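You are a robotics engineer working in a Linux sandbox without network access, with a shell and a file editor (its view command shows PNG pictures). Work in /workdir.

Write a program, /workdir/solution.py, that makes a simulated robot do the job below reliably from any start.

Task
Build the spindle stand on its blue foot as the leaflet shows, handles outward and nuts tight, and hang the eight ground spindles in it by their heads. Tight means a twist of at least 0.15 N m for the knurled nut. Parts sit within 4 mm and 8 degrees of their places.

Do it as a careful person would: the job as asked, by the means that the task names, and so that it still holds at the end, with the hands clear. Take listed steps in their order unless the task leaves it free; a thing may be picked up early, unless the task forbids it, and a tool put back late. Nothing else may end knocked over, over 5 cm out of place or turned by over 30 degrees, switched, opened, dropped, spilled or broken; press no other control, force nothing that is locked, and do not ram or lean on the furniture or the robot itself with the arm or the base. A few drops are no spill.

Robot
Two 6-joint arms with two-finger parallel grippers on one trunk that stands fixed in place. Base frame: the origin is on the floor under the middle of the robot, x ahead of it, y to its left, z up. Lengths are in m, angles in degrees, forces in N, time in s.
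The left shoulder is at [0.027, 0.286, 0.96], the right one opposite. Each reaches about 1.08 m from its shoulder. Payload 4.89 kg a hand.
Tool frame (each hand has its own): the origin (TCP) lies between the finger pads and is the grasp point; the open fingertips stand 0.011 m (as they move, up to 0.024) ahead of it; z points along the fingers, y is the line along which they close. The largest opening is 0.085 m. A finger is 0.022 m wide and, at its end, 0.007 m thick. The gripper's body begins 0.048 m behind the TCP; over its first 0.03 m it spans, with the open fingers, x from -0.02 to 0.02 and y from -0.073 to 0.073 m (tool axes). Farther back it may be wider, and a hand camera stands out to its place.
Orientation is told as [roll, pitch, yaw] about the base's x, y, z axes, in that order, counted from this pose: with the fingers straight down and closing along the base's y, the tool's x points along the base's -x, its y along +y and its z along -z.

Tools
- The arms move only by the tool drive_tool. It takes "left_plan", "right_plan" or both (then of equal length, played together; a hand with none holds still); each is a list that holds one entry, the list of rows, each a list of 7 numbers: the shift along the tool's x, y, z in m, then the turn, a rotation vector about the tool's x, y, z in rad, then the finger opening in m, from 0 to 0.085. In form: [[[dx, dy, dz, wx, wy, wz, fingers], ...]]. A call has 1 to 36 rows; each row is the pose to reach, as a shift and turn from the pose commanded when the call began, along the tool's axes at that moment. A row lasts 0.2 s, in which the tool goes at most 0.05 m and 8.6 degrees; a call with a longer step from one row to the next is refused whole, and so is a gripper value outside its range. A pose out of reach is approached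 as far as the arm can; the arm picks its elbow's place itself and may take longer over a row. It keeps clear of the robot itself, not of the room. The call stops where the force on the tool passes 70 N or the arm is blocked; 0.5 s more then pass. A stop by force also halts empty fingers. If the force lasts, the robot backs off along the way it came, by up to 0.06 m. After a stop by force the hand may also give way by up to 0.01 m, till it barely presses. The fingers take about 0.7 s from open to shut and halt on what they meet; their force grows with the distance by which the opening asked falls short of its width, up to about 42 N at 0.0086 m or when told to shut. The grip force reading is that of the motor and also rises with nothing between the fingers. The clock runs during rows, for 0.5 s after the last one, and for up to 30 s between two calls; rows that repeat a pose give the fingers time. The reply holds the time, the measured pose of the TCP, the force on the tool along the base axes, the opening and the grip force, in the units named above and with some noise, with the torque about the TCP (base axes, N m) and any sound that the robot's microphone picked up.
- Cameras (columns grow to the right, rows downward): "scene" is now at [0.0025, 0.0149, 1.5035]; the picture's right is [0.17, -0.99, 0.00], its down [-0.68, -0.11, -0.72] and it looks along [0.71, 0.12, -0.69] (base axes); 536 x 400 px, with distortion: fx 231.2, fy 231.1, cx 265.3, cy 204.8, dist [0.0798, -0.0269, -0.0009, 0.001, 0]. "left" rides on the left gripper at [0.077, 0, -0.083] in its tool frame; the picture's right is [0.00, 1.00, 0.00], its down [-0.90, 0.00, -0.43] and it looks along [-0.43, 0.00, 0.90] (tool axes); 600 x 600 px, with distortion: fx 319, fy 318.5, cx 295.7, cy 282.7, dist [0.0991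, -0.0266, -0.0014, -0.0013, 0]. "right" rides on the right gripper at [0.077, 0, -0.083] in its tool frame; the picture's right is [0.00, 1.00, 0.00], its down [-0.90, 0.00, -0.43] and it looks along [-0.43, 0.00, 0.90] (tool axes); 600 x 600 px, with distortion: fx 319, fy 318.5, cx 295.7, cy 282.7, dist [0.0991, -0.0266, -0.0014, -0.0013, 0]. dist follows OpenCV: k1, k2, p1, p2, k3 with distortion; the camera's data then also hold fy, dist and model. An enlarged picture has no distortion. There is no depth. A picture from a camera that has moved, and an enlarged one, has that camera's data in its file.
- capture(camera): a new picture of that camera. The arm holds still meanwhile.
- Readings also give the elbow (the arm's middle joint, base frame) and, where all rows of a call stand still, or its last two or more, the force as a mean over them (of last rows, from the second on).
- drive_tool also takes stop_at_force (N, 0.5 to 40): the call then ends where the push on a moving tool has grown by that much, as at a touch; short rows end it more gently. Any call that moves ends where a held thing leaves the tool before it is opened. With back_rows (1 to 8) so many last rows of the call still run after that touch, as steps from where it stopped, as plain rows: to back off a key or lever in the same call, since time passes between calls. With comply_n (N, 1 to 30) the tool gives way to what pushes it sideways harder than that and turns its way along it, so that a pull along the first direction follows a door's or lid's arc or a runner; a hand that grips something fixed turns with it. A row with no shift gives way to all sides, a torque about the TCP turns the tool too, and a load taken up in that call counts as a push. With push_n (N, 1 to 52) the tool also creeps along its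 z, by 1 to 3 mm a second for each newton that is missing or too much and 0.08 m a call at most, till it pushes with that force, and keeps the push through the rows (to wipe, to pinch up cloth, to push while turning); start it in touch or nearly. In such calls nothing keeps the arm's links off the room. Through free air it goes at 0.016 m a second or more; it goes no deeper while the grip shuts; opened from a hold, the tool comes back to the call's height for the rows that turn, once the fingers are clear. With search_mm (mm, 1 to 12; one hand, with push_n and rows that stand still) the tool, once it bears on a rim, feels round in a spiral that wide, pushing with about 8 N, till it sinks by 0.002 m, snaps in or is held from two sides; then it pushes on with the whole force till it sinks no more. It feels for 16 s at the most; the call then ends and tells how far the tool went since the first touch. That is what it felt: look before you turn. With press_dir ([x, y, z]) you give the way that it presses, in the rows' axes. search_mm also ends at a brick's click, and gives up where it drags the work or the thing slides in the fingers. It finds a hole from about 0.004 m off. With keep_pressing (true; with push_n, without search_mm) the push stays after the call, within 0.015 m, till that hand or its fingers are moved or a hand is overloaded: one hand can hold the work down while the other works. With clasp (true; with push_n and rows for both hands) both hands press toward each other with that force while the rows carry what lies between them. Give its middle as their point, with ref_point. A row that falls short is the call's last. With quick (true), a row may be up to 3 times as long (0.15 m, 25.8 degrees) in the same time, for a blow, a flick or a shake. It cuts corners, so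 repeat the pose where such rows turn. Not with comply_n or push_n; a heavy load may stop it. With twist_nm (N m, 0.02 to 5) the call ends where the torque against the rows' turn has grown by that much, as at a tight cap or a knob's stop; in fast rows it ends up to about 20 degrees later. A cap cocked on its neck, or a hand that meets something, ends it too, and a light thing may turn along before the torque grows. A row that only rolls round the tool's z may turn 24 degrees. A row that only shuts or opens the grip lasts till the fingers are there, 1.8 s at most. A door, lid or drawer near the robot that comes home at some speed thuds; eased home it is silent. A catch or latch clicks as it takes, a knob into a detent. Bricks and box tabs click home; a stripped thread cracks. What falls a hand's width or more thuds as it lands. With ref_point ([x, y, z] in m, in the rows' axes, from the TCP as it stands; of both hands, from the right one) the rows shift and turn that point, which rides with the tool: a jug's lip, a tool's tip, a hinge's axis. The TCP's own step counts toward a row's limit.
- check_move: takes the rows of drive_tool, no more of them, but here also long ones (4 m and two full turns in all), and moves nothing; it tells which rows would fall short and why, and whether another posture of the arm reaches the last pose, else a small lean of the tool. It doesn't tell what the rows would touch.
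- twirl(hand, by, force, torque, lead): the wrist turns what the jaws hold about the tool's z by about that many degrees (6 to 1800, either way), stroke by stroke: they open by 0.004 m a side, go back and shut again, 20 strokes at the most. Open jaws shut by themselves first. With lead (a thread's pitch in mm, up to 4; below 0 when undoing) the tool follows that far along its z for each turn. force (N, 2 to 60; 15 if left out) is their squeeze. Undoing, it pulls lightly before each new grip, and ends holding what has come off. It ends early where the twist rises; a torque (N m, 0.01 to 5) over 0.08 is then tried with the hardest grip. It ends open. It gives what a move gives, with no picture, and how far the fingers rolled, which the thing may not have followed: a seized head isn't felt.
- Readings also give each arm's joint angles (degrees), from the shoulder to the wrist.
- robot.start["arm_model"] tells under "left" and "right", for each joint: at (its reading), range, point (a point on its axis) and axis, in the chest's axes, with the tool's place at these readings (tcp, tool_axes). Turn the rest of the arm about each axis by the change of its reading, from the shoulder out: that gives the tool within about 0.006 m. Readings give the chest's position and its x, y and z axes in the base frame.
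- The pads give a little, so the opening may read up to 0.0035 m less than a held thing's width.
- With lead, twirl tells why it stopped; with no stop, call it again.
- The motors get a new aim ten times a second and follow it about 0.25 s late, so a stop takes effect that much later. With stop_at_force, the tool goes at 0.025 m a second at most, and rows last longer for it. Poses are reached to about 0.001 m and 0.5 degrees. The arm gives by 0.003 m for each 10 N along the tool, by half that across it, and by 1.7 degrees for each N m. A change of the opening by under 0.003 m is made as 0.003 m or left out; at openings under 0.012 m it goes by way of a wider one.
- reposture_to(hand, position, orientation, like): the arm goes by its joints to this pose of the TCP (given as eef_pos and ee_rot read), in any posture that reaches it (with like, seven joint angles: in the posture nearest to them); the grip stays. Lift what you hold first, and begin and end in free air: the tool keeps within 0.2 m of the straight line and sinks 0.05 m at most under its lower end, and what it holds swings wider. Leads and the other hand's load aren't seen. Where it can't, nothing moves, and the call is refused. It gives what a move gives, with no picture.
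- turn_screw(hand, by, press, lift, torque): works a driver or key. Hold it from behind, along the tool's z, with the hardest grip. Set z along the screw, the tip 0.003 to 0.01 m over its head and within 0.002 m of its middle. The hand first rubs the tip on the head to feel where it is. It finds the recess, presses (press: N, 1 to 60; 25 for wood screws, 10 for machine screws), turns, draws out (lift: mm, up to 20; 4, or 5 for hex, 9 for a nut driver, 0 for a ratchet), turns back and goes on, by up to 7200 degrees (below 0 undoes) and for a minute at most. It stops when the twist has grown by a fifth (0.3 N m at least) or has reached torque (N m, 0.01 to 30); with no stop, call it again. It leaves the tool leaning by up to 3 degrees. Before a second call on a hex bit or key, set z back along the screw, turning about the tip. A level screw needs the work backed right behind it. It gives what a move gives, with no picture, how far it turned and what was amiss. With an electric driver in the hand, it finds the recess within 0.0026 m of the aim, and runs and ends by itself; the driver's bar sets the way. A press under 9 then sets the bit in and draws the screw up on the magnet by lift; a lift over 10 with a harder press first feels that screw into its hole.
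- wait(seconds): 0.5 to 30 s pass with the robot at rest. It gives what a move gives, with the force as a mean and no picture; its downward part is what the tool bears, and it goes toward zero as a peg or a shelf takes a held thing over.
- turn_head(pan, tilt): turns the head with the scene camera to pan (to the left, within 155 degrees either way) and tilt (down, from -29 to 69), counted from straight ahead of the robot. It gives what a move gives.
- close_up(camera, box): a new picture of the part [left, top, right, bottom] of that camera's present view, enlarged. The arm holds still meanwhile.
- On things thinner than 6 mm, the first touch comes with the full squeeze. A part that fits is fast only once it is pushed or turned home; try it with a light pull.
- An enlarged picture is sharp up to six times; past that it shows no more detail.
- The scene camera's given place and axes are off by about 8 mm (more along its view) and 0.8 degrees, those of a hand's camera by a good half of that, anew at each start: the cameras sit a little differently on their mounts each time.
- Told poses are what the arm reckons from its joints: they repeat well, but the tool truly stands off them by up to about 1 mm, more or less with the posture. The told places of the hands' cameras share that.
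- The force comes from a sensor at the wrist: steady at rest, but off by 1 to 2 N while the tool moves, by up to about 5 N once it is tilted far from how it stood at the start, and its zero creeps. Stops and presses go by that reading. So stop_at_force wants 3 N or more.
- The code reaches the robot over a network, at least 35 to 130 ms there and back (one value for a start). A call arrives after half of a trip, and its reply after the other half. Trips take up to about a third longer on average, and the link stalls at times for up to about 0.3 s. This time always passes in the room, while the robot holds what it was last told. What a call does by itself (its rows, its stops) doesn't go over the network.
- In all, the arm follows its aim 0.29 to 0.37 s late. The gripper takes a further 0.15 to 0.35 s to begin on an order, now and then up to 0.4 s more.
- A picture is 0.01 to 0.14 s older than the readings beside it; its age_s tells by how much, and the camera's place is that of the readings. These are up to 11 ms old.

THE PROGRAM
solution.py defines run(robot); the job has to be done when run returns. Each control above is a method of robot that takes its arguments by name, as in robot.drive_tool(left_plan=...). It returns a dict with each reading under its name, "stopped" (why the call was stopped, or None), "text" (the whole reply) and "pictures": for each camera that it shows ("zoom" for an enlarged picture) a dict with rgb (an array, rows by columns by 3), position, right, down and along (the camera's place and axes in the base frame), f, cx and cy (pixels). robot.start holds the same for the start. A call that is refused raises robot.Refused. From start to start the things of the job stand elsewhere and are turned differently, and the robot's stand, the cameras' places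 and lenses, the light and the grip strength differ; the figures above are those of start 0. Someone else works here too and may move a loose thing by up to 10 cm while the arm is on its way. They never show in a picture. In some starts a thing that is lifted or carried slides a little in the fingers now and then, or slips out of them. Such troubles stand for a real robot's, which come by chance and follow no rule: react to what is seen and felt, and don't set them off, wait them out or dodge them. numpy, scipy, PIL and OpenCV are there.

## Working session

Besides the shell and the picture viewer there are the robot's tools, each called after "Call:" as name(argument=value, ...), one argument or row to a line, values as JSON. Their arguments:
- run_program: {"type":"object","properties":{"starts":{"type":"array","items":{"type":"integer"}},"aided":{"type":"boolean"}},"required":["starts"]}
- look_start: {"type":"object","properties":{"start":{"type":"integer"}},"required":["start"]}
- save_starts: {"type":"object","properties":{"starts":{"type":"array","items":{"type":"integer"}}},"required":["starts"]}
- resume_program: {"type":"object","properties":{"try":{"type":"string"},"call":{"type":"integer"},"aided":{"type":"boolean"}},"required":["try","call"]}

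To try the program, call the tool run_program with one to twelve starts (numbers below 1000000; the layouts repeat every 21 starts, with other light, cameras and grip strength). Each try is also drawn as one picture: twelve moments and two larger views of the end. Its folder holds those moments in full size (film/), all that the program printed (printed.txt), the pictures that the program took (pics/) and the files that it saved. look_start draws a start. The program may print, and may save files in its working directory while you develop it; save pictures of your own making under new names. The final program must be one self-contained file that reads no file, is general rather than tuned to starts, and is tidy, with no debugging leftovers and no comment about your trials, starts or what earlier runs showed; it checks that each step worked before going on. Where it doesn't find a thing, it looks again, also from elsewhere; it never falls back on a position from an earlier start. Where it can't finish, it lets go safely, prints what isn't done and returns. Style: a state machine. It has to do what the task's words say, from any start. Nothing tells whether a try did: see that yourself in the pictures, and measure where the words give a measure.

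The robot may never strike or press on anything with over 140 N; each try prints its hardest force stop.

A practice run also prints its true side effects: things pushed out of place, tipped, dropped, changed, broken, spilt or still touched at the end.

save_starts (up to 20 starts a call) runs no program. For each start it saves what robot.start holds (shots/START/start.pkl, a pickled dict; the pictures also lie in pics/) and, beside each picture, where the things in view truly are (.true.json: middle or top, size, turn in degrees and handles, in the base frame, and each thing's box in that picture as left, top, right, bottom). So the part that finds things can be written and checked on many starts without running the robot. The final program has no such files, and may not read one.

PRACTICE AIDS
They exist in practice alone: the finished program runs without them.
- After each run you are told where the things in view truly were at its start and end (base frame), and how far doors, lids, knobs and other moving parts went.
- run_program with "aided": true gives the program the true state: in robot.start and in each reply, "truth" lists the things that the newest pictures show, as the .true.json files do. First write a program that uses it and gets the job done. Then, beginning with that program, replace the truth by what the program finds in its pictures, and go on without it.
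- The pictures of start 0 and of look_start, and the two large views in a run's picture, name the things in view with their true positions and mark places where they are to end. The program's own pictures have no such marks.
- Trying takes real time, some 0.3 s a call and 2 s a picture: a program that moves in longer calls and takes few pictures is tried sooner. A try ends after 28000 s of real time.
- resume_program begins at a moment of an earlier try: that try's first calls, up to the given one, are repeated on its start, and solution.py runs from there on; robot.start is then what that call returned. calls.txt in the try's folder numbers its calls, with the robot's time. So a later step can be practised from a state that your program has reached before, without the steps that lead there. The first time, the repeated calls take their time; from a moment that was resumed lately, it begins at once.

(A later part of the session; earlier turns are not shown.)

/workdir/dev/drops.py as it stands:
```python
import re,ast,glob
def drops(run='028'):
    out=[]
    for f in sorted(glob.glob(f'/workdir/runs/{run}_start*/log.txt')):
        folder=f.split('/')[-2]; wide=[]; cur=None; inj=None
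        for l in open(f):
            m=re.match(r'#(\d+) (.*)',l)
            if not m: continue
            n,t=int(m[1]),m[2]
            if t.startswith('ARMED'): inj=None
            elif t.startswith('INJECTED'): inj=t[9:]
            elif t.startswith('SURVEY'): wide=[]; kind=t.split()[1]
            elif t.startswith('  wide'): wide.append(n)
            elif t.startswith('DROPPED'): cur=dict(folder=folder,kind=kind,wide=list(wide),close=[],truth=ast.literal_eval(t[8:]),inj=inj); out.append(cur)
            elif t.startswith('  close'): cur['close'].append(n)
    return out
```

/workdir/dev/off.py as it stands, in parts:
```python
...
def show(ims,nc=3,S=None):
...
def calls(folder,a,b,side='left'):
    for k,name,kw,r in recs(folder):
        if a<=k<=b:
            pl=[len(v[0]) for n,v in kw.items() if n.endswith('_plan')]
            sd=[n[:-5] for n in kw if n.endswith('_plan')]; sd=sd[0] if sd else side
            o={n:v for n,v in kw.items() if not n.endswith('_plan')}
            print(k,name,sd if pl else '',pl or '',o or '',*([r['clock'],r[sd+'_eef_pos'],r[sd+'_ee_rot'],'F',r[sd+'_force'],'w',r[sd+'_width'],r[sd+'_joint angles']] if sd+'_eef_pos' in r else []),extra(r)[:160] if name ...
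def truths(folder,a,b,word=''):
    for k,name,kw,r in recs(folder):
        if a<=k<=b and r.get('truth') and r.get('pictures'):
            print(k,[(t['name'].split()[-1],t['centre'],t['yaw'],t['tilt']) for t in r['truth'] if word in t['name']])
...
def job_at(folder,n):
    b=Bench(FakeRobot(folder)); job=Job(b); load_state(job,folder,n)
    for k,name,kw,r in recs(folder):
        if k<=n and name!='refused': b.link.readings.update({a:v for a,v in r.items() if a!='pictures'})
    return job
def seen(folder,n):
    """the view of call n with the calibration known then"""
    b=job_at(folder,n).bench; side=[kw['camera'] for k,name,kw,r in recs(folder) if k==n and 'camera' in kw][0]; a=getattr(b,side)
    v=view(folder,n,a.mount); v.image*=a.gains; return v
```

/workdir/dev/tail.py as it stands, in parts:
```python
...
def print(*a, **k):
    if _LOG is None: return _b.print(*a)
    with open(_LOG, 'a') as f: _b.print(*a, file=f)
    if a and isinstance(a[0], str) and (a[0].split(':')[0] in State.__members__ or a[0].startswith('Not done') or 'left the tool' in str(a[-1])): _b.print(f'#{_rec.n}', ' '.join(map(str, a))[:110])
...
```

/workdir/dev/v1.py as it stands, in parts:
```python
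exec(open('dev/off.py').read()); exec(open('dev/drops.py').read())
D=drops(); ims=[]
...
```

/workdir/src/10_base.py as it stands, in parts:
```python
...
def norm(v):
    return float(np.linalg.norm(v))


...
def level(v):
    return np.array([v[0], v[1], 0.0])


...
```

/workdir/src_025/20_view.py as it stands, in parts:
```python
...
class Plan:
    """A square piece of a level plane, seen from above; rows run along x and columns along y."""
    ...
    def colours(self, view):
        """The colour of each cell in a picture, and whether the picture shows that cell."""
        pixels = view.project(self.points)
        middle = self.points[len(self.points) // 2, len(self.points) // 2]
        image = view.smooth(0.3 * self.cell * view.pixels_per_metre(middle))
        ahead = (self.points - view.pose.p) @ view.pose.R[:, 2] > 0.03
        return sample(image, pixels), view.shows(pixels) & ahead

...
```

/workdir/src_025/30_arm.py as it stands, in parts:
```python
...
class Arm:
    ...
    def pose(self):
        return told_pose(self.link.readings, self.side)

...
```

View /workdir/pics/m.png

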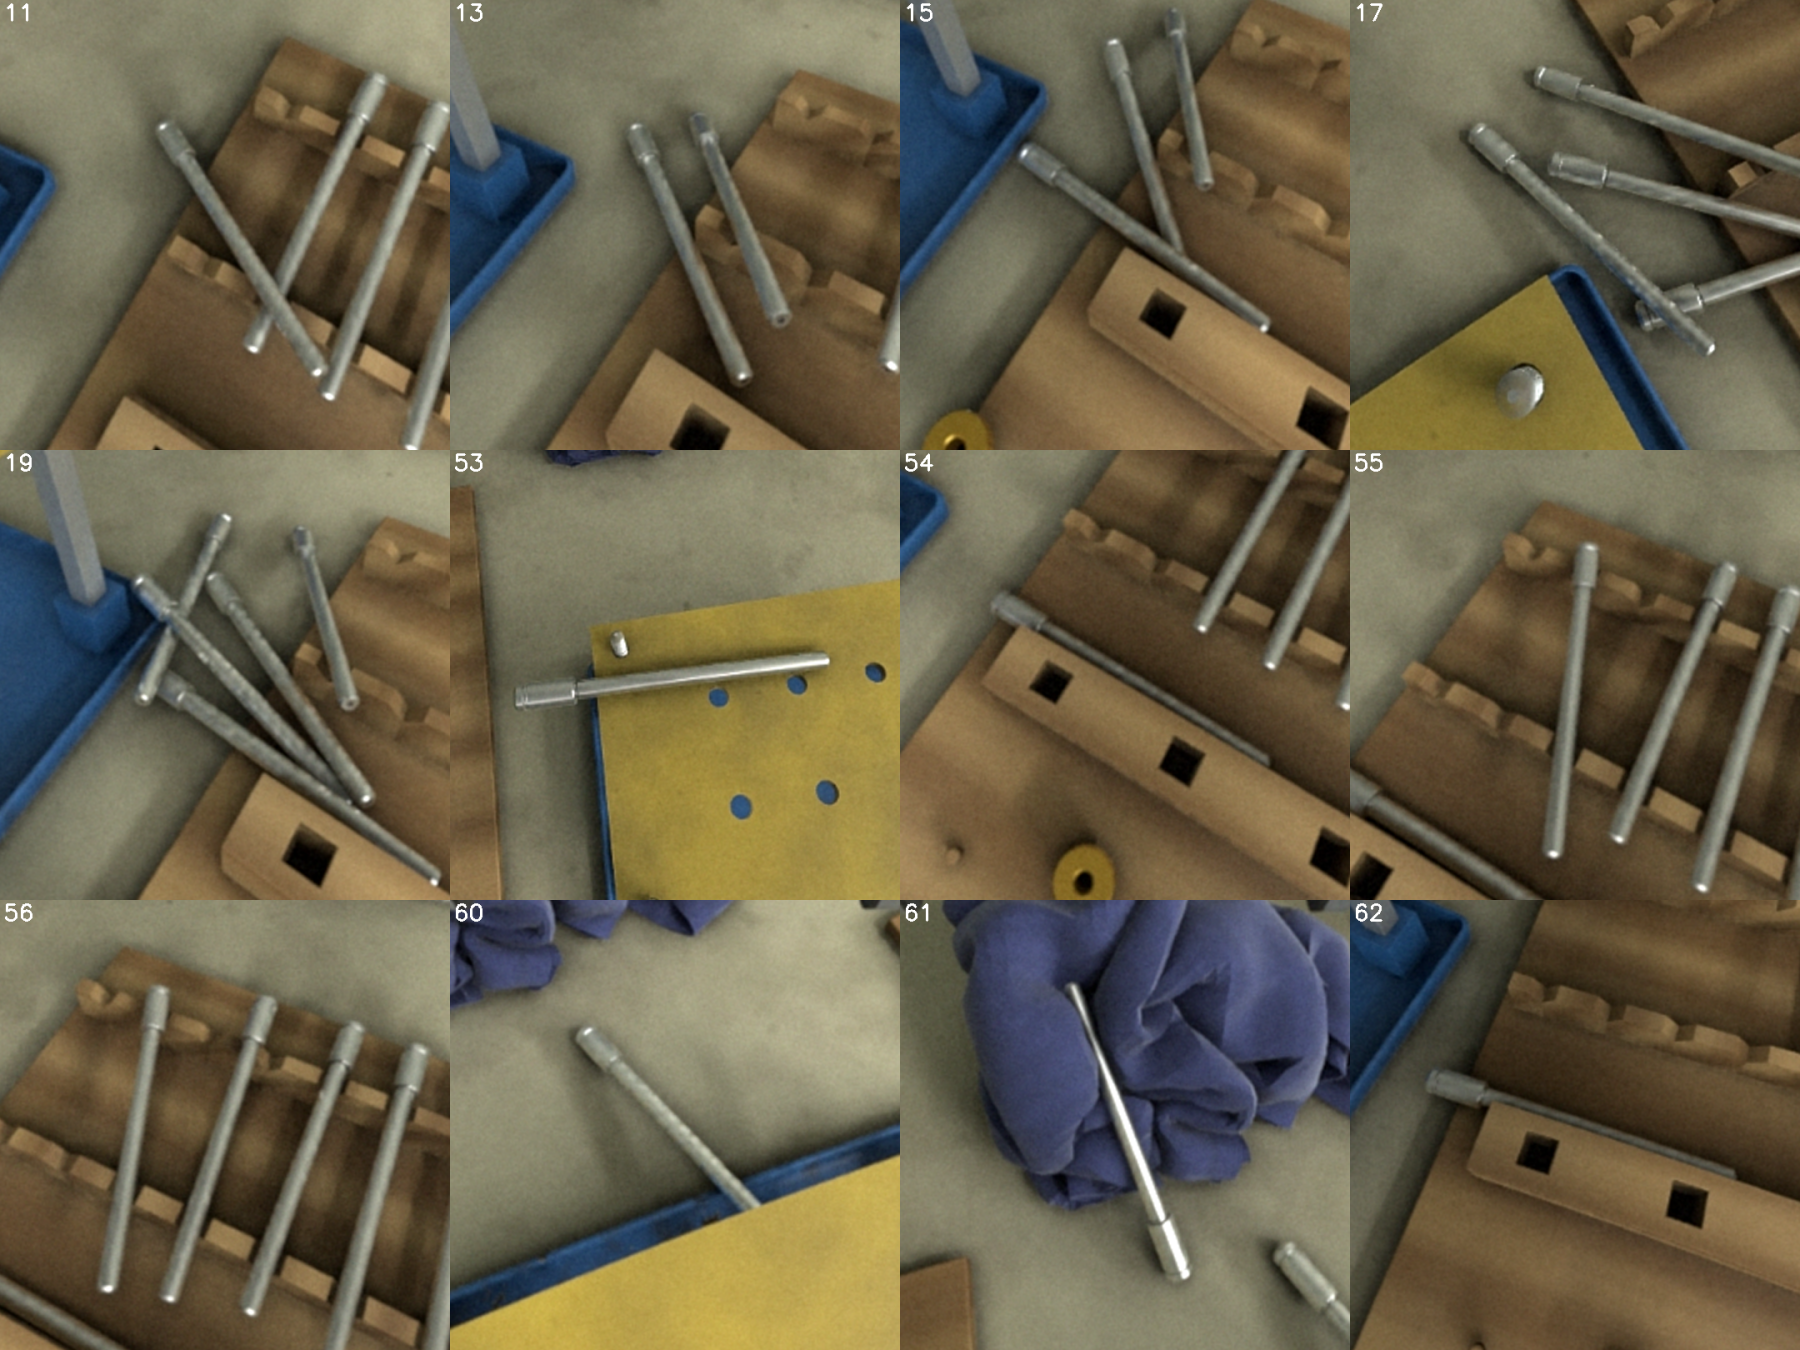

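```bash
cd /workdir && python3 - <<'E'
exec(open('dev/off.py').read())
for f,a,b in (('025_start47',178,215),('025_start49',172,212),('028_start2',240,262)):
    print('=====',f); 
    calls(f,a,b); truths(f,a,b,'plate')
E
grep -A14 -m1 "has left the hand" runs/025_start47/log.txt | cut -c1-170
```

```text
===== 025_start47
178 check_move left [19]  every row is in reach
179 drive_tool left [19]  286.1 [0.8766, 0.5466, 1.0453] [0.0, 0.0, 9.0] F [0.4, -0.4, -0.6] w 0.0851 [-18.1, 50.4, 0.0, 31.3, 81.7, 90.0, -9.1] 
180 capture   {'camera': 'left'} 
181 check_move left [23]  every row is in reach
182 drive_tool left [23]  292.0 [0.802, 0.521, 0.8171] [44.9, 0.2, -94.6] F [-0.8, -1.3, -0.4] w 0.0339 [-24.6, 44.5, 0.0, 105.8, 191.4, 70.0, -111.7] 
183 capture   {'camera': 'left'} 
184 drive_tool left [2] {'stop_at_force': 7} 294.7 [0.8364, 0.5186, 0.7853] [45.0, -0.3, -94.1] F [-1.1, -1.0, 0.0] w 0.0339 [-23.0, 50.7, 0.0, 99.0, 191.3, 71.0, -109.7] 
185 drive_tool left [1]  296.0 [0.8366, 0.5188, 0.7878] [46.1, -0.2, -94.2] F [-2.2, -1.3, 3.6] w 0.023 [-23.2, 50.9, 0.0, 99.3, 192.9, 70.6, -109.6] 
186 drive_tool left [10]  298.8 [0.8369, 0.5181, 0.8245] [64.4, 0.1, -94.1] F [0.6, -1.7, 0.1] w 0.0064 [-25.1, 55.5, 0.0, 101.0, 217.8, 64.0, -103.6] 
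187 drive_tool left [6]  300.6 [0.8372, 0.5181, 0.8739] [63.9, 0.0, -94.1] F [-1.3, -1.6, -0.5] w 0.0 [-25.0, 49.1, 0.0, 102.6, 212.4, 64.2, -103.8] stopped in row 6 (left hand): the held thing left the tool; the commanded pose is now the measured one
188 check_move right [19]  every row is in reach
189 drive_tool right [19]  305.2 [0.6932, 0.1886, 1.0818] [-0.1, -20.0, 33.2] F [-1.3, -0.2, -1.0] w 0.0851 [35.3, 45.0, 0.0, 42.9, 107.8, 90.8, 2.0] 
190 capture   {'camera': 'right'} 
191 check_move right [8]  every row is in reach
192 drive_tool right [8]  307.6 [0.7309, 0.1638, 1.0815] [0.1, -20.1, 78.2] F [-0.1, 0.5, -0.2] w 0.0851 [28.2, 50.6, 0.0, 31.1, 94.9, 74.7, -48.2] 
193 capture   {'camera': 'right'} 
194 check_move left [23]  every row is in reach
195 drive_tool left [23]  313.4 [0.6734, 0.2231, 0.9124] [89.8, 0.2, -91.8] F [-1.8, -2.0, -0.2] w 0.0 [8.3, 55.2, 0.0, 118.1, 263.1, 96.5, -90.2] 
196 drive_tool left [1]  314.7 [0.6734, 0.2231, 0.9125] [89.8, 0.2, -91.8] F [-1.6, -2.1, -0.4] w 0.0122 [8.3, 55.2, 0.0, 118.1, 263.1, 96.5, -90.2] 
197 drive_tool left [3] {'stop_at_force': 15} 317.3 [0.6346, 0.2245, 0.9127] [89.8, 0.2, -91.8] F [-1.4, -1.7, -0.6] w 0.0122 [8.9, 54.7, 0.0, 123.8, 268.3, 97.1, -90.2] 
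198 drive_tool left [4] {'stop_at_force': 20} 321.2 [0.6338, 0.2243, 0.9923] [89.8, 0.2, -91.8] F [-1.8, -1.7, -0.9] w 0.0122 [9.0, 41.6, 0.0, 127.4, 258.8, 97.2, -90.2] 
199 check_move left [19]  every row is in reach
200 drive_tool left [19]  325.8 [0.52, 0.4807, 1.0994] [-0.3, -0.3, -0.1] F [0.3, -0.6, 0.0] w 0.0122 [-24.5, -6.3, 0.0, 102.3, 96.1, 89.6, -24.6] 
201 check_move right [10]  every row is in reach
202 drive_tool right [10]  328.6 [0.7583, -0.0839, 1.0565] [0.0, 0.0, 25.8] F [0.5, 0.8, -0.7] w 0.0851 [15.7, 39.7, 0.0, 48.7, 88.4, 90.0, -10.1] 
203 capture   {'camera': 'right'} 
204 check_move right [13]  every row is in reach
205 drive_tool right [13]  332.1 [0.4801, -0.4195, 1.079] [0.2, 0.0, 0.0] F [0.1, 0.0, 0.2] w 0.0851 [-18.6, -12.2, 0.0, 110.2, 97.9, 89.8, -18.6] 
206 check_move left [11]  every row is in reach
207 drive_tool left [11]  335.1 [0.7501, 0.218, 1.071] [-0.1, 0.1, -16.2] F [0.3, 0.4, 0.0] w 0.0848 [5.5, 30.4, 0.0, 61.5, 91.8, 89.9, -10.7] 
208 capture   {'camera': 'left'} 
209 check_move left [11]  every row is in reach
210 drive_tool left [11]  339.2 [0.8765, 0.5476, 1.0468] [0.4, 0.1, 8.6] F [0.5, -0.2, 0.0] w 0.0848 [-18.1, 50.6, 0.0, 30.7, 81.2, 90.4, -9.5] 
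211 capture   {'camera': 'left'} 
212 check_move left [23]  every row is in reach
213 drive_tool left [23]  345.0 [0.8481, 0.4967, 0.8169] [45.3, -0.1, -90.0] F [-1.3, -1.0, -0.2] w 0.0339 [-19.6, 48.0, 0.0, 98.2, 189.8, 76.2, -104.0] 
214 capture   {'camera': 'left'} 
215 drive_tool left [2] {'stop_at_force': 7} 347.0 [0.8624, 0.497, 0.8032] [45.3, -0.1, -90.0] F [-0.2, -1.4, 0.7] w 0.0336 [-19.2, 50.7, 0.0, 95.3, 189.6, 76.4, -103.7] stopped in row 2 (left hand): the force on the tool changed by as much as was asked; the commanded pose now lies on the row's line, as far along as the tool got
180 [('plate', [0.894, 0.516, 0.775], -94.0, 0)]
183 [('plate', [0.894, 0.516, 0.775], -94.0, 0)]
190 [('plate', [0.94, 0.498, 0.775], -90.0, 0)]
193 [('plate', [0.94, 0.498, 0.775], -90.0, 0)]
203 [('plate', [0.94, 0.498, 0.775], -90.0, 0)]
208 [('plate', [0.94, 0.498, 0.775], -90.0, 0)]
211 [('plate', [0.94, 0.498, 0.775], -90.0, 0)]
214 [('plate', [0.94, 0.498, 0.775], -90.0, 0)]
===== 025_start49
172 capture   {'camera': 'left'} 
173 check_move left [19]  every row is in reach
174 drive_tool left [19]  265.8 [0.8627, 0.5041, 1.0456] [-0.1, -0.3, 5.8] F [-0.1, -0.2, 0.2] w 0.0853 [-15.5, 45.6, 0.0, 40.0, 85.9, 89.9, -9.8] 
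175 capture   {'camera': 'left'} 
176 check_move left [23]  every row is in reach
177 drive_tool left [23]  271.5 [0.8079, 0.5114, 0.817] [44.9, 0.1, -94.4] F [1.0, 1.0, 3.1] w 0.034 [-23.4, 44.8, 0.0, 105.1, 191.3, 70.8, -110.5] 
178 capture   {'camera': 'left'} 
179 drive_tool left [2] {'stop_at_force': 7} 274.1 [0.8421, 0.5099, 0.7846] [44.9, 0.0, -94.4] F [0.3, 1.6, 2.0] w 0.034 [-22.0, 51.1, 0.0, 98.1, 191.0, 71.8, -109.4] 
180 drive_tool left [1]  275.4 [0.842, 0.5101, 0.7876] [46.1, 0.1, -94.4] F [-0.5, 1.5, 6.9] w 0.0231 [-22.2, 51.3, 0.0, 98.5, 192.7, 71.2, -109.2] 
181 drive_tool left [10]  278.0 [0.8438, 0.5088, 0.8242] [64.5, 0.0, -94.6] F [1.8, 2.2, 4.3] w 0.0063 [-24.1, 55.9, 0.0, 99.9, 217.3, 64.2, -103.3] 
182 drive_tool left [6]  279.6 [0.8438, 0.5087, 0.8734] [63.8, -0.1, -94.6] F [1.3, 2.3, 2.5] w 0.0 [-24.1, 49.5, 0.0, 101.6, 211.8, 64.5, -103.5] stopped in row 6 (left hand): the held thing left the tool; the commanded pose is now the measured one
183 check_move right [18]  every row is in reach
184 drive_tool right [18]  283.9 [0.6936, 0.1432, 1.0812] [-0.3, -20.0, 30.9] F [-0.1, -0.2, -1.7] w 0.0853 [32.8, 39.3, 0.0, 52.8, 112.1, 90.9, 1.8] 
185 capture   {'camera': 'right'} 
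186 check_move right [8]  every row is in reach
187 drive_tool right [8]  286.3 [0.7305, 0.116, 1.0807] [0.1, -20.1, 76.1] F [-0.7, 0.1, -1.5] w 0.0853 [25.3, 43.8, 0.0, 43.4, 100.1, 74.5, -49.1] 
188 capture   {'camera': 'right'} 
189 check_move left [26]  every row is in reach
190 drive_tool left [26]  292.7 [0.6751, 0.173, 0.9133] [90.1, 0.1, -89.6] F [1.6, 3.3, 3.3] w 0.0 [16.3, 56.0, 0.0, 112.8, 259.0, 106.8, -90.1] 
191 drive_tool left [1]  293.9 [0.6751, 0.173, 0.9134] [90.1, 0.1, -89.5] F [1.6, 3.7, 3.2] w 0.012 [16.3, 56.0, 0.0, 112.8, 259.0, 106.8, -90.1] 
192 drive_tool left [3] {'stop_at_force': 15} 296.4 [0.6353, 0.1726, 0.9138] [90.1, 0.1, -89.6] F [2.2, 4.1, 2.8] w 0.012 [18.0, 55.2, 0.0, 118.2, 263.5, 108.5, -90.2] 
193 drive_tool left [4] {'stop_at_force': 20} 300.3 [0.6356, 0.1724, 0.9931] [90.1, 0.1, -89.5] F [1.5, 3.6, 2.5] w 0.012 [18.0, 43.1, 0.0, 121.5, 254.7, 108.5, -90.1] 
194 check_move left [19]  every row is in reach
195 drive_tool left [19]  304.8 [0.5196, 0.4801, 1.0998] [0.0, 0.0, 0.1] F [0.0, -0.9, 0.4] w 0.012 [-24.2, -6.2, 0.0, 102.2, 96.0, 90.0, -24.1] 
196 check_move right [11]  every row is in reach
197 drive_tool right [11]  307.8 [0.7627, -0.125, 1.0561] [0.2, 0.1, 22.9] F [0.4, 0.1, -0.2] w 0.0853 [12.6, 37.5, 0.0, 52.4, 89.8, 89.8, -10.4] 
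198 capture   {'camera': 'right'} 
199 check_move right [13]  every row is in reach
200 drive_tool right [13]  311.2 [0.4789, -0.4192, 1.0793] [0.0, -0.3, -0.3] F [0.6, -0.3, -0.4] w 0.0853 [-18.6, -12.6, 0.0, 110.5, 98.2, 89.9, -18.3] 
201 check_move left [12]  every row is in reach
202 drive_tool left [12]  314.4 [0.7518, 0.169, 1.0724] [0.0, 0.2, -19.9] F [-0.4, -0.4, 0.6] w 0.0848 [9.5, 33.1, 0.0, 57.0, 90.0, 90.0, -10.4] 
203 capture   {'camera': 'left'} 
204 check_move left [11]  every row is in reach
205 drive_tool left [11]  318.5 [0.8642, 0.5038, 1.0451] [-0.5, -0.1, 5.5] F [-0.2, -0.1, 0.2] w 0.0848 [-15.6, 46.1, 0.0, 39.1, 85.3, 89.5, -10.1] 
206 capture   {'camera': 'left'} 
207 check_move left [8]  every row is in reach
208 drive_tool left [8]  321.1 [0.7461, 0.4177, 1.0637] [0.0, -25.0, 36.3] F [0.5, 1.3, 1.6] w 0.0848 [-6.8, 17.3, 0.0, 90.6, 130.0, 102.0, 27.1] 
209 capture   {'camera': 'left'} 
210 check_move left [10]  every row is in reach
211 drive_tool left [10]  324.1 [0.7302, 0.5619, 1.0653] [0.3, -24.9, -24.1] F [0.7, 0.1, 1.1] w 0.0853 [-30.3, 16.0, 0.0, 90.3, 121.6, 70.1, -51.7] 
212 capture   {'camera': 'left'} 
172 [('plate', [0.9, 0.506, 0.775], -95.0, 0)]
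175 [('plate', [0.9, 0.506, 0.775], -95.0, 0)]
178 [('plate', [0.9, 0.506, 0.775], -95.0, 0)]
185 [('plate', [1.017, 0.498, 0.759], -99.0, 15)]
188 [('plate', [1.017, 0.498, 0.759], -99.0, 15)]
198 [('plate', [1.017, 0.498, 0.759], -99.0, 15)]
203 [('plate', [1.017, 0.498, 0.759], -99.0, 15)]
206 [('plate', [1.017, 0.498, 0.759], -99.0, 15)]
209 [('plate', [1.017, 0.498, 0.759], -99.0, 15)]
212 [('plate', [1.017, 0.498, 0.759], -99.0, 15)]
===== 028_start2
240 capture   {'camera': 'left'} 
241 check_move left [7]  every row is in reach
242 drive_tool left [7]  368.4 [0.864, 0.492, 1.0454] [0.2, 0.0, 5.4] F [-0.4, 0.5, 0.2] w 0.0852 [-14.6, 45.9, 0.0, 39.5, 85.4, 90.2, -9.2] 
243 capture   {'camera': 'left'} 
244 check_move left [21]  every row is in reach
245 drive_tool left [21]  373.8 [0.8094, 0.5977, 0.8169] [45.1, -0.1, -76.4] F [-1.3, -1.2, -0.8] w 0.0336 [-26.2, 46.5, 0.0, 102.2, 193.0, 81.0, -98.9] 
246 capture   {'camera': 'left'} 
247 drive_tool left [2] {'stop_at_force': 7} 376.6 [0.8421, 0.6056, 0.7855] [45.1, -0.1, -76.4] F [-4.2, -2.2, 2.2] w 0.0356 [-25.6, 52.7, 0.0, 95.1, 192.2, 81.4, -98.4] 
248 drive_tool left [1]  378.1 [0.8447, 0.6064, 0.7971] [46.7, 0.5, -77.0] F [1.2, -1.8, 21.1] w 0.0 [-25.6, 52.2, 0.0, 95.2, 193.4, 81.1, -99.1] 
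249 drive_tool left [10]  380.8 [0.8419, 0.6064, 0.8136] [63.2, -0.8, -76.4] F [-1.6, -1.9, -2.1] w 0.0 [-26.7, 57.5, 0.0, 97.2, 217.2, 78.0, -95.2] 
250 drive_tool left [6]  382.7 [0.842, 0.6059, 0.864] [63.2, -0.8, -76.4] F [-1.5, -1.9, -2.3] w 0.0 [-26.6, 51.4, 0.0, 98.9, 212.9, 78.1, -95.2] 
251 check_move right [18]  every row is in reach
252 drive_tool right [18]  387.1 [0.6894, 0.1327, 1.0802] [-0.3, -19.7, 30.6] F [0.1, -0.6, 0.8] w 0.0852 [32.3, 37.8, 0.0, 55.4, 112.9, 90.9, 1.7] 
253 capture   {'camera': 'right'} 
254 check_move right [8]  every row is in reach
255 drive_tool right [8]  389.6 [0.7266, 0.1058, 1.0813] [0.0, -20.2, 75.5] F [-0.4, 0.1, 1.0] w 0.0852 [24.8, 41.8, 0.0, 46.9, 101.8, 74.5, -48.9] 
256 capture   {'camera': 'right'} 
257 check_move left [25]  every row is in reach
258 drive_tool left [25]  395.8 [0.6678, 0.1635, 0.9112] [90.1, 0.4, -89.3] F [-1.3, -3.2, -3.5] w 0.0 [18.0, 56.3, 0.0, 112.7, 259.1, 108.7, -90.4] 
259 drive_tool left [1]  397.1 [0.6678, 0.1635, 0.9111] [90.1, 0.4, -89.3] F [-1.4, -3.5, -3.6] w 0.012 [18.0, 56.3, 0.0, 112.7, 259.2, 108.7, -90.4] 
260 drive_tool left [4] {'stop_at_force': 15} 399.6 [0.6277, 0.163, 0.9111] [90.1, 0.4, -89.3] F [-1.7, -3.3, -3.3] w 0.012 [19.9, 55.6, 0.0, 117.9, 263.6, 110.6, -90.4] 
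261 drive_tool left [4] {'stop_at_force': 20} 403.5 [0.628, 0.1629, 0.9909] [90.1, 0.4, -89.3] F [-2.1, -3.3, -3.6] w 0.012 [19.8, 43.4, 0.0, 121.4, 254.9, 110.6, -90.4] 
262 check_move right [17]  every row is in reach
240 [('plate', [0.898, 0.621, 0.775], -76.0, 0)]
243 [('plate', [0.898, 0.621, 0.775], -76.0, 0)]
246 [('plate', [0.898, 0.621, 0.775], -76.0, 0)]
253 [('plate', [0.915, 0.628, 0.775], -74.0, 0)]
256 [('plate', [0.915, 0.628, 0.775], -74.0, 0)]
#195 the plate has left the hand
SEAT_PLATE: the plate has left the hand
== #195 RECOVER t=313 real=378 cpu=20
#203 rack [ 0.7639 -0.0808  0.7488] 0.0 0.7668
#208 stand by yellow 0.2964 [0.8326 0.3927 0.8788] -77.7754 0.1908
#208 foot [0.7421 0.221  0.7727] -91.9753 0.8925 0.6486
#208 review [0, 1, 2, 3] False [] [] [] []
== #208 FETCH_PLATE t=335 real=397 cpu=22
#211 plate 0.9055 [0.9379 0.4974 0.777 ] -90.2127 0.1943 0.5227
#214 plate close [0.9382 0.497  0.777 ] -90.2428 0.9057
#216 the fingers met something
FETCH_PLATE: the fingers met something
== #216 RECOVER t=348 real=411 cpu=22
#222 rack [ 0.7599 -0.0808  0.7488] 0.0 0.7739
#227 stand by yellow 0.3018 [0.8332 0.4008 0.8788] -79.2815 0.1756
```

```bash
cd /workdir && cat dev/g1.py | head -20; cat dev/x2.py | sed -n 1,60p; python3 - <<'E'
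exec(open('dev/off.py').read()); exec(open('dev/drops.py').read())
D=drops(); ims=[]
for i in (1,41,38,33,53,60):
    d=D[i]; vs=[seen(d['folder'],n) for n in d['wide']]; b=job_at(d['folder'],d['wide'][0]).bench
    plan=Plan(np.array([0.85,0.12,0.745]),0.55,0.0018); acc=0; cnt=0
    for v in (vs[0],vs[3]):
        c,s=plan.colours(v); w=s/(1e-3+np.linalg.norm(plan.points-level(v.pose.p),axis=-1)**2)**6; acc=acc+c*w[...,None]; cnt=cnt+w
    im=np.clip(acc/np.maximum(cnt,1e-9)[...,None]*1.3,0,255).astype(np.uint8)[::-1,::-1].copy()
    cv2.putText(im,f"{i} rack {b.rack.p[0]:.2f},{b.rack.p[1]:.2f} stand {b.stand.p[0]:.2f},{b.stand.p[1]:.2f}",(4,20),0,0.6,(255,255,255),2); ims.append(im)
show(ims,3,600)
E
```

```text
exec(open('dev/off.py').read())
f='025_start42'
ns=[k for k,name,kw,r in recs(f) if name=='capture' and kw['camera']=='right']
sts=states(f); last=[k for k,d in sts if d['job']['state'][1]=='FETCH_SPINDLE'][-1]
n=[k for k in ns if k>last][0]; print(n)
job=job_at(f,n); b=job.bench; v=seen(f,n); b.follow_rack(v)
def plan_img(v,frame,z,xr,yr,cell=0.0004):
    xs=np.arange(xr[1],xr[0],-cell); ys=np.arange(yr[1],yr[0],-cell)
    P=frame(np.stack(np.broadcast_arrays(xs[:,None],ys[None,:],z),-1))
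    im=np.clip(sample(v.image,v.project(P))*1.3,0,255).astype(np.uint8).copy()
    for x in np.arange(np.ceil(xr[0]*50),xr[1]*50)/50:
        r=int((xr[1]-x)/cell); cv2.line(im,(0,r),(12,r),(255,255,0)); cv2.putText(im,f'{x*1000:.0f}',(14,r+4),0,0.4,(255,255,0))
    for y in np.arange(np.ceil(yr[0]*50),yr[1]*50)/50:
        c=int((yr[1]-y)/cell); cv2.line(im,(c,0),(c,12),(255,255,0)); cv2.putText(im,f'{y*1000:.0f}',(c-12,24),0,0.4,(255,255,0))
    return im
print(b.rack.inverse()(v.pose.p))
show([plan_img(v,b.rack,z,(-0.13,0.23),(-0.18,0.18)) for z in (0,0.024)],2)
def survey(job, kind, known):
    b = job.bench
    for a in (b.left, b.right): b.clear(a)
    checkpoint(job); note('SURVEY', kind)
    found = {}
    def collect():
        for t in b.link.readings.get('truth') or []:
            if kind in t['name'] and all(norm(np.array(t['centre']) - k) > 0.004 for k in known): found[tuple(np.round(t['centre'], 2))] = t
    plan = [(b.right, b.rack([0.03, 0.03, 0]), 0.36), (b.left, at_height(b.stand.p, b.top), 0.38)] if kind in ('leg', 'spindle') else [(b.left, at_height(b.stand([-0.25, 0.08, 0]), b.top), 0.4)]
    for a, target, d in plan:
        for v in b.views(b.call_up(a), target, d): collect(); note('  wide', a.side)
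    for t in list(found.values()):
        c = np.array(t['centre']); known.append(c)
        if kind == 'leg' and t['tilt'] < 2 or kind == 'spindle' and any(norm((b.rack @ s)(0.07 * Z) - c) < 0.006 for s in SPINDLE_SLOTS): continue
        note('DROPPED', t)
        a = b.left if c[1] > b.rack.p[1] + 0.17 else b.right
        if c[2] > 0.7:
            for v in b.views(b.call_up(a), c, 0.25 if kind != 'plate' else 0.3): note('  close', a.side)
def undo_test(bench, corner):
    _tighten(bench, corner); a = bench.left
    def nut():
        a.look(); return [t['yaw'] for t in bench.link.readings['truth'] if 'nut' in t['name'] and norm(level(np.array(t['centre']) - a.pose.p)) < 0.02]
    regrip_nut(bench, corner); out = [nut()]
    for tw in (0.13, 0.15, 0.17):
        p = a.pose; s = a.play([p @ Pose([0, 0, 0], about(Z, -1.5 * k)) for k in range(1, 21)], twist_nm=tw)
        out.append((tw, bool(s), round(turn_between(p, a.pose), 1))); a.grip(NUT_OPENING); out.append(nut()); a.grip(0)
    note('UNDO', out); a.grip(NUT_OPENING); a.shift(0.04 * Z)
_tighten = tighten_nut
def run(robot):
    b = begin(robot); job = Job(b); rng = np.random.default_rng(START)
    group = {50: 'D', 45: 'D', 1: 'A', 2: 'A', 3: 'A', 5: 'A', 6: 'B', 7: 'B', 8: 'C', 9: 'C', 10: 'C', 11: 'C'}[START]
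    known = [np.array(t['centre']) for t in robot.start['truth']]
    def rows(lift, total): return int(rng.integers(1, lift + 3) if rng.random() < 0.35 else rng.integers(lift + 3, total))
    def attempt(kind, side, n, *states, late=None):
        if late is None: INJ.update(side=side, rows=n)
        note('ARMED', kind, side, n)
        try:
            for s in states:
                if s is late: INJ.update(side=side, rows=n)
                job.state = s; checkpoint(job); getattr(job, s.name.lower())()
        except Setback as e:
            note('setback', e)
        INJ['side'] = None
        try: survey(job, kind, known)
        except Setback as e: note('survey failed', e)
    if group == 'D':
        globals()['tighten_nut'] = undo_test
        while len(b.nuts_tight) < 3 and job.state is not State.END: step(job)
        return
    until(job, State.FETCH_LEG)
    if group == 'A':
        for i in range(4):
            job.legs_found = i > 0 and bool(b.standing_legs)
            attempt('leg', 'left', rows(5, 26), State.FETCH_LEG, State.SEAT_LEG)
    else:
        until(job, State.FETCH_PLATE)
    if group in 'AB':
        globals()['follow'] = (lambda f: lambda views, shape, *a: (lambda r: (r[0], 1.0) if 'foot_with' in shape.__qualname__ else r)(f(views, shape, *a)))(follow)
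        for i in range(2):
            attempt('plate', 'left', rows(16, 36), State.FETCH_PLATE, State.SEAT_PLATE)
```

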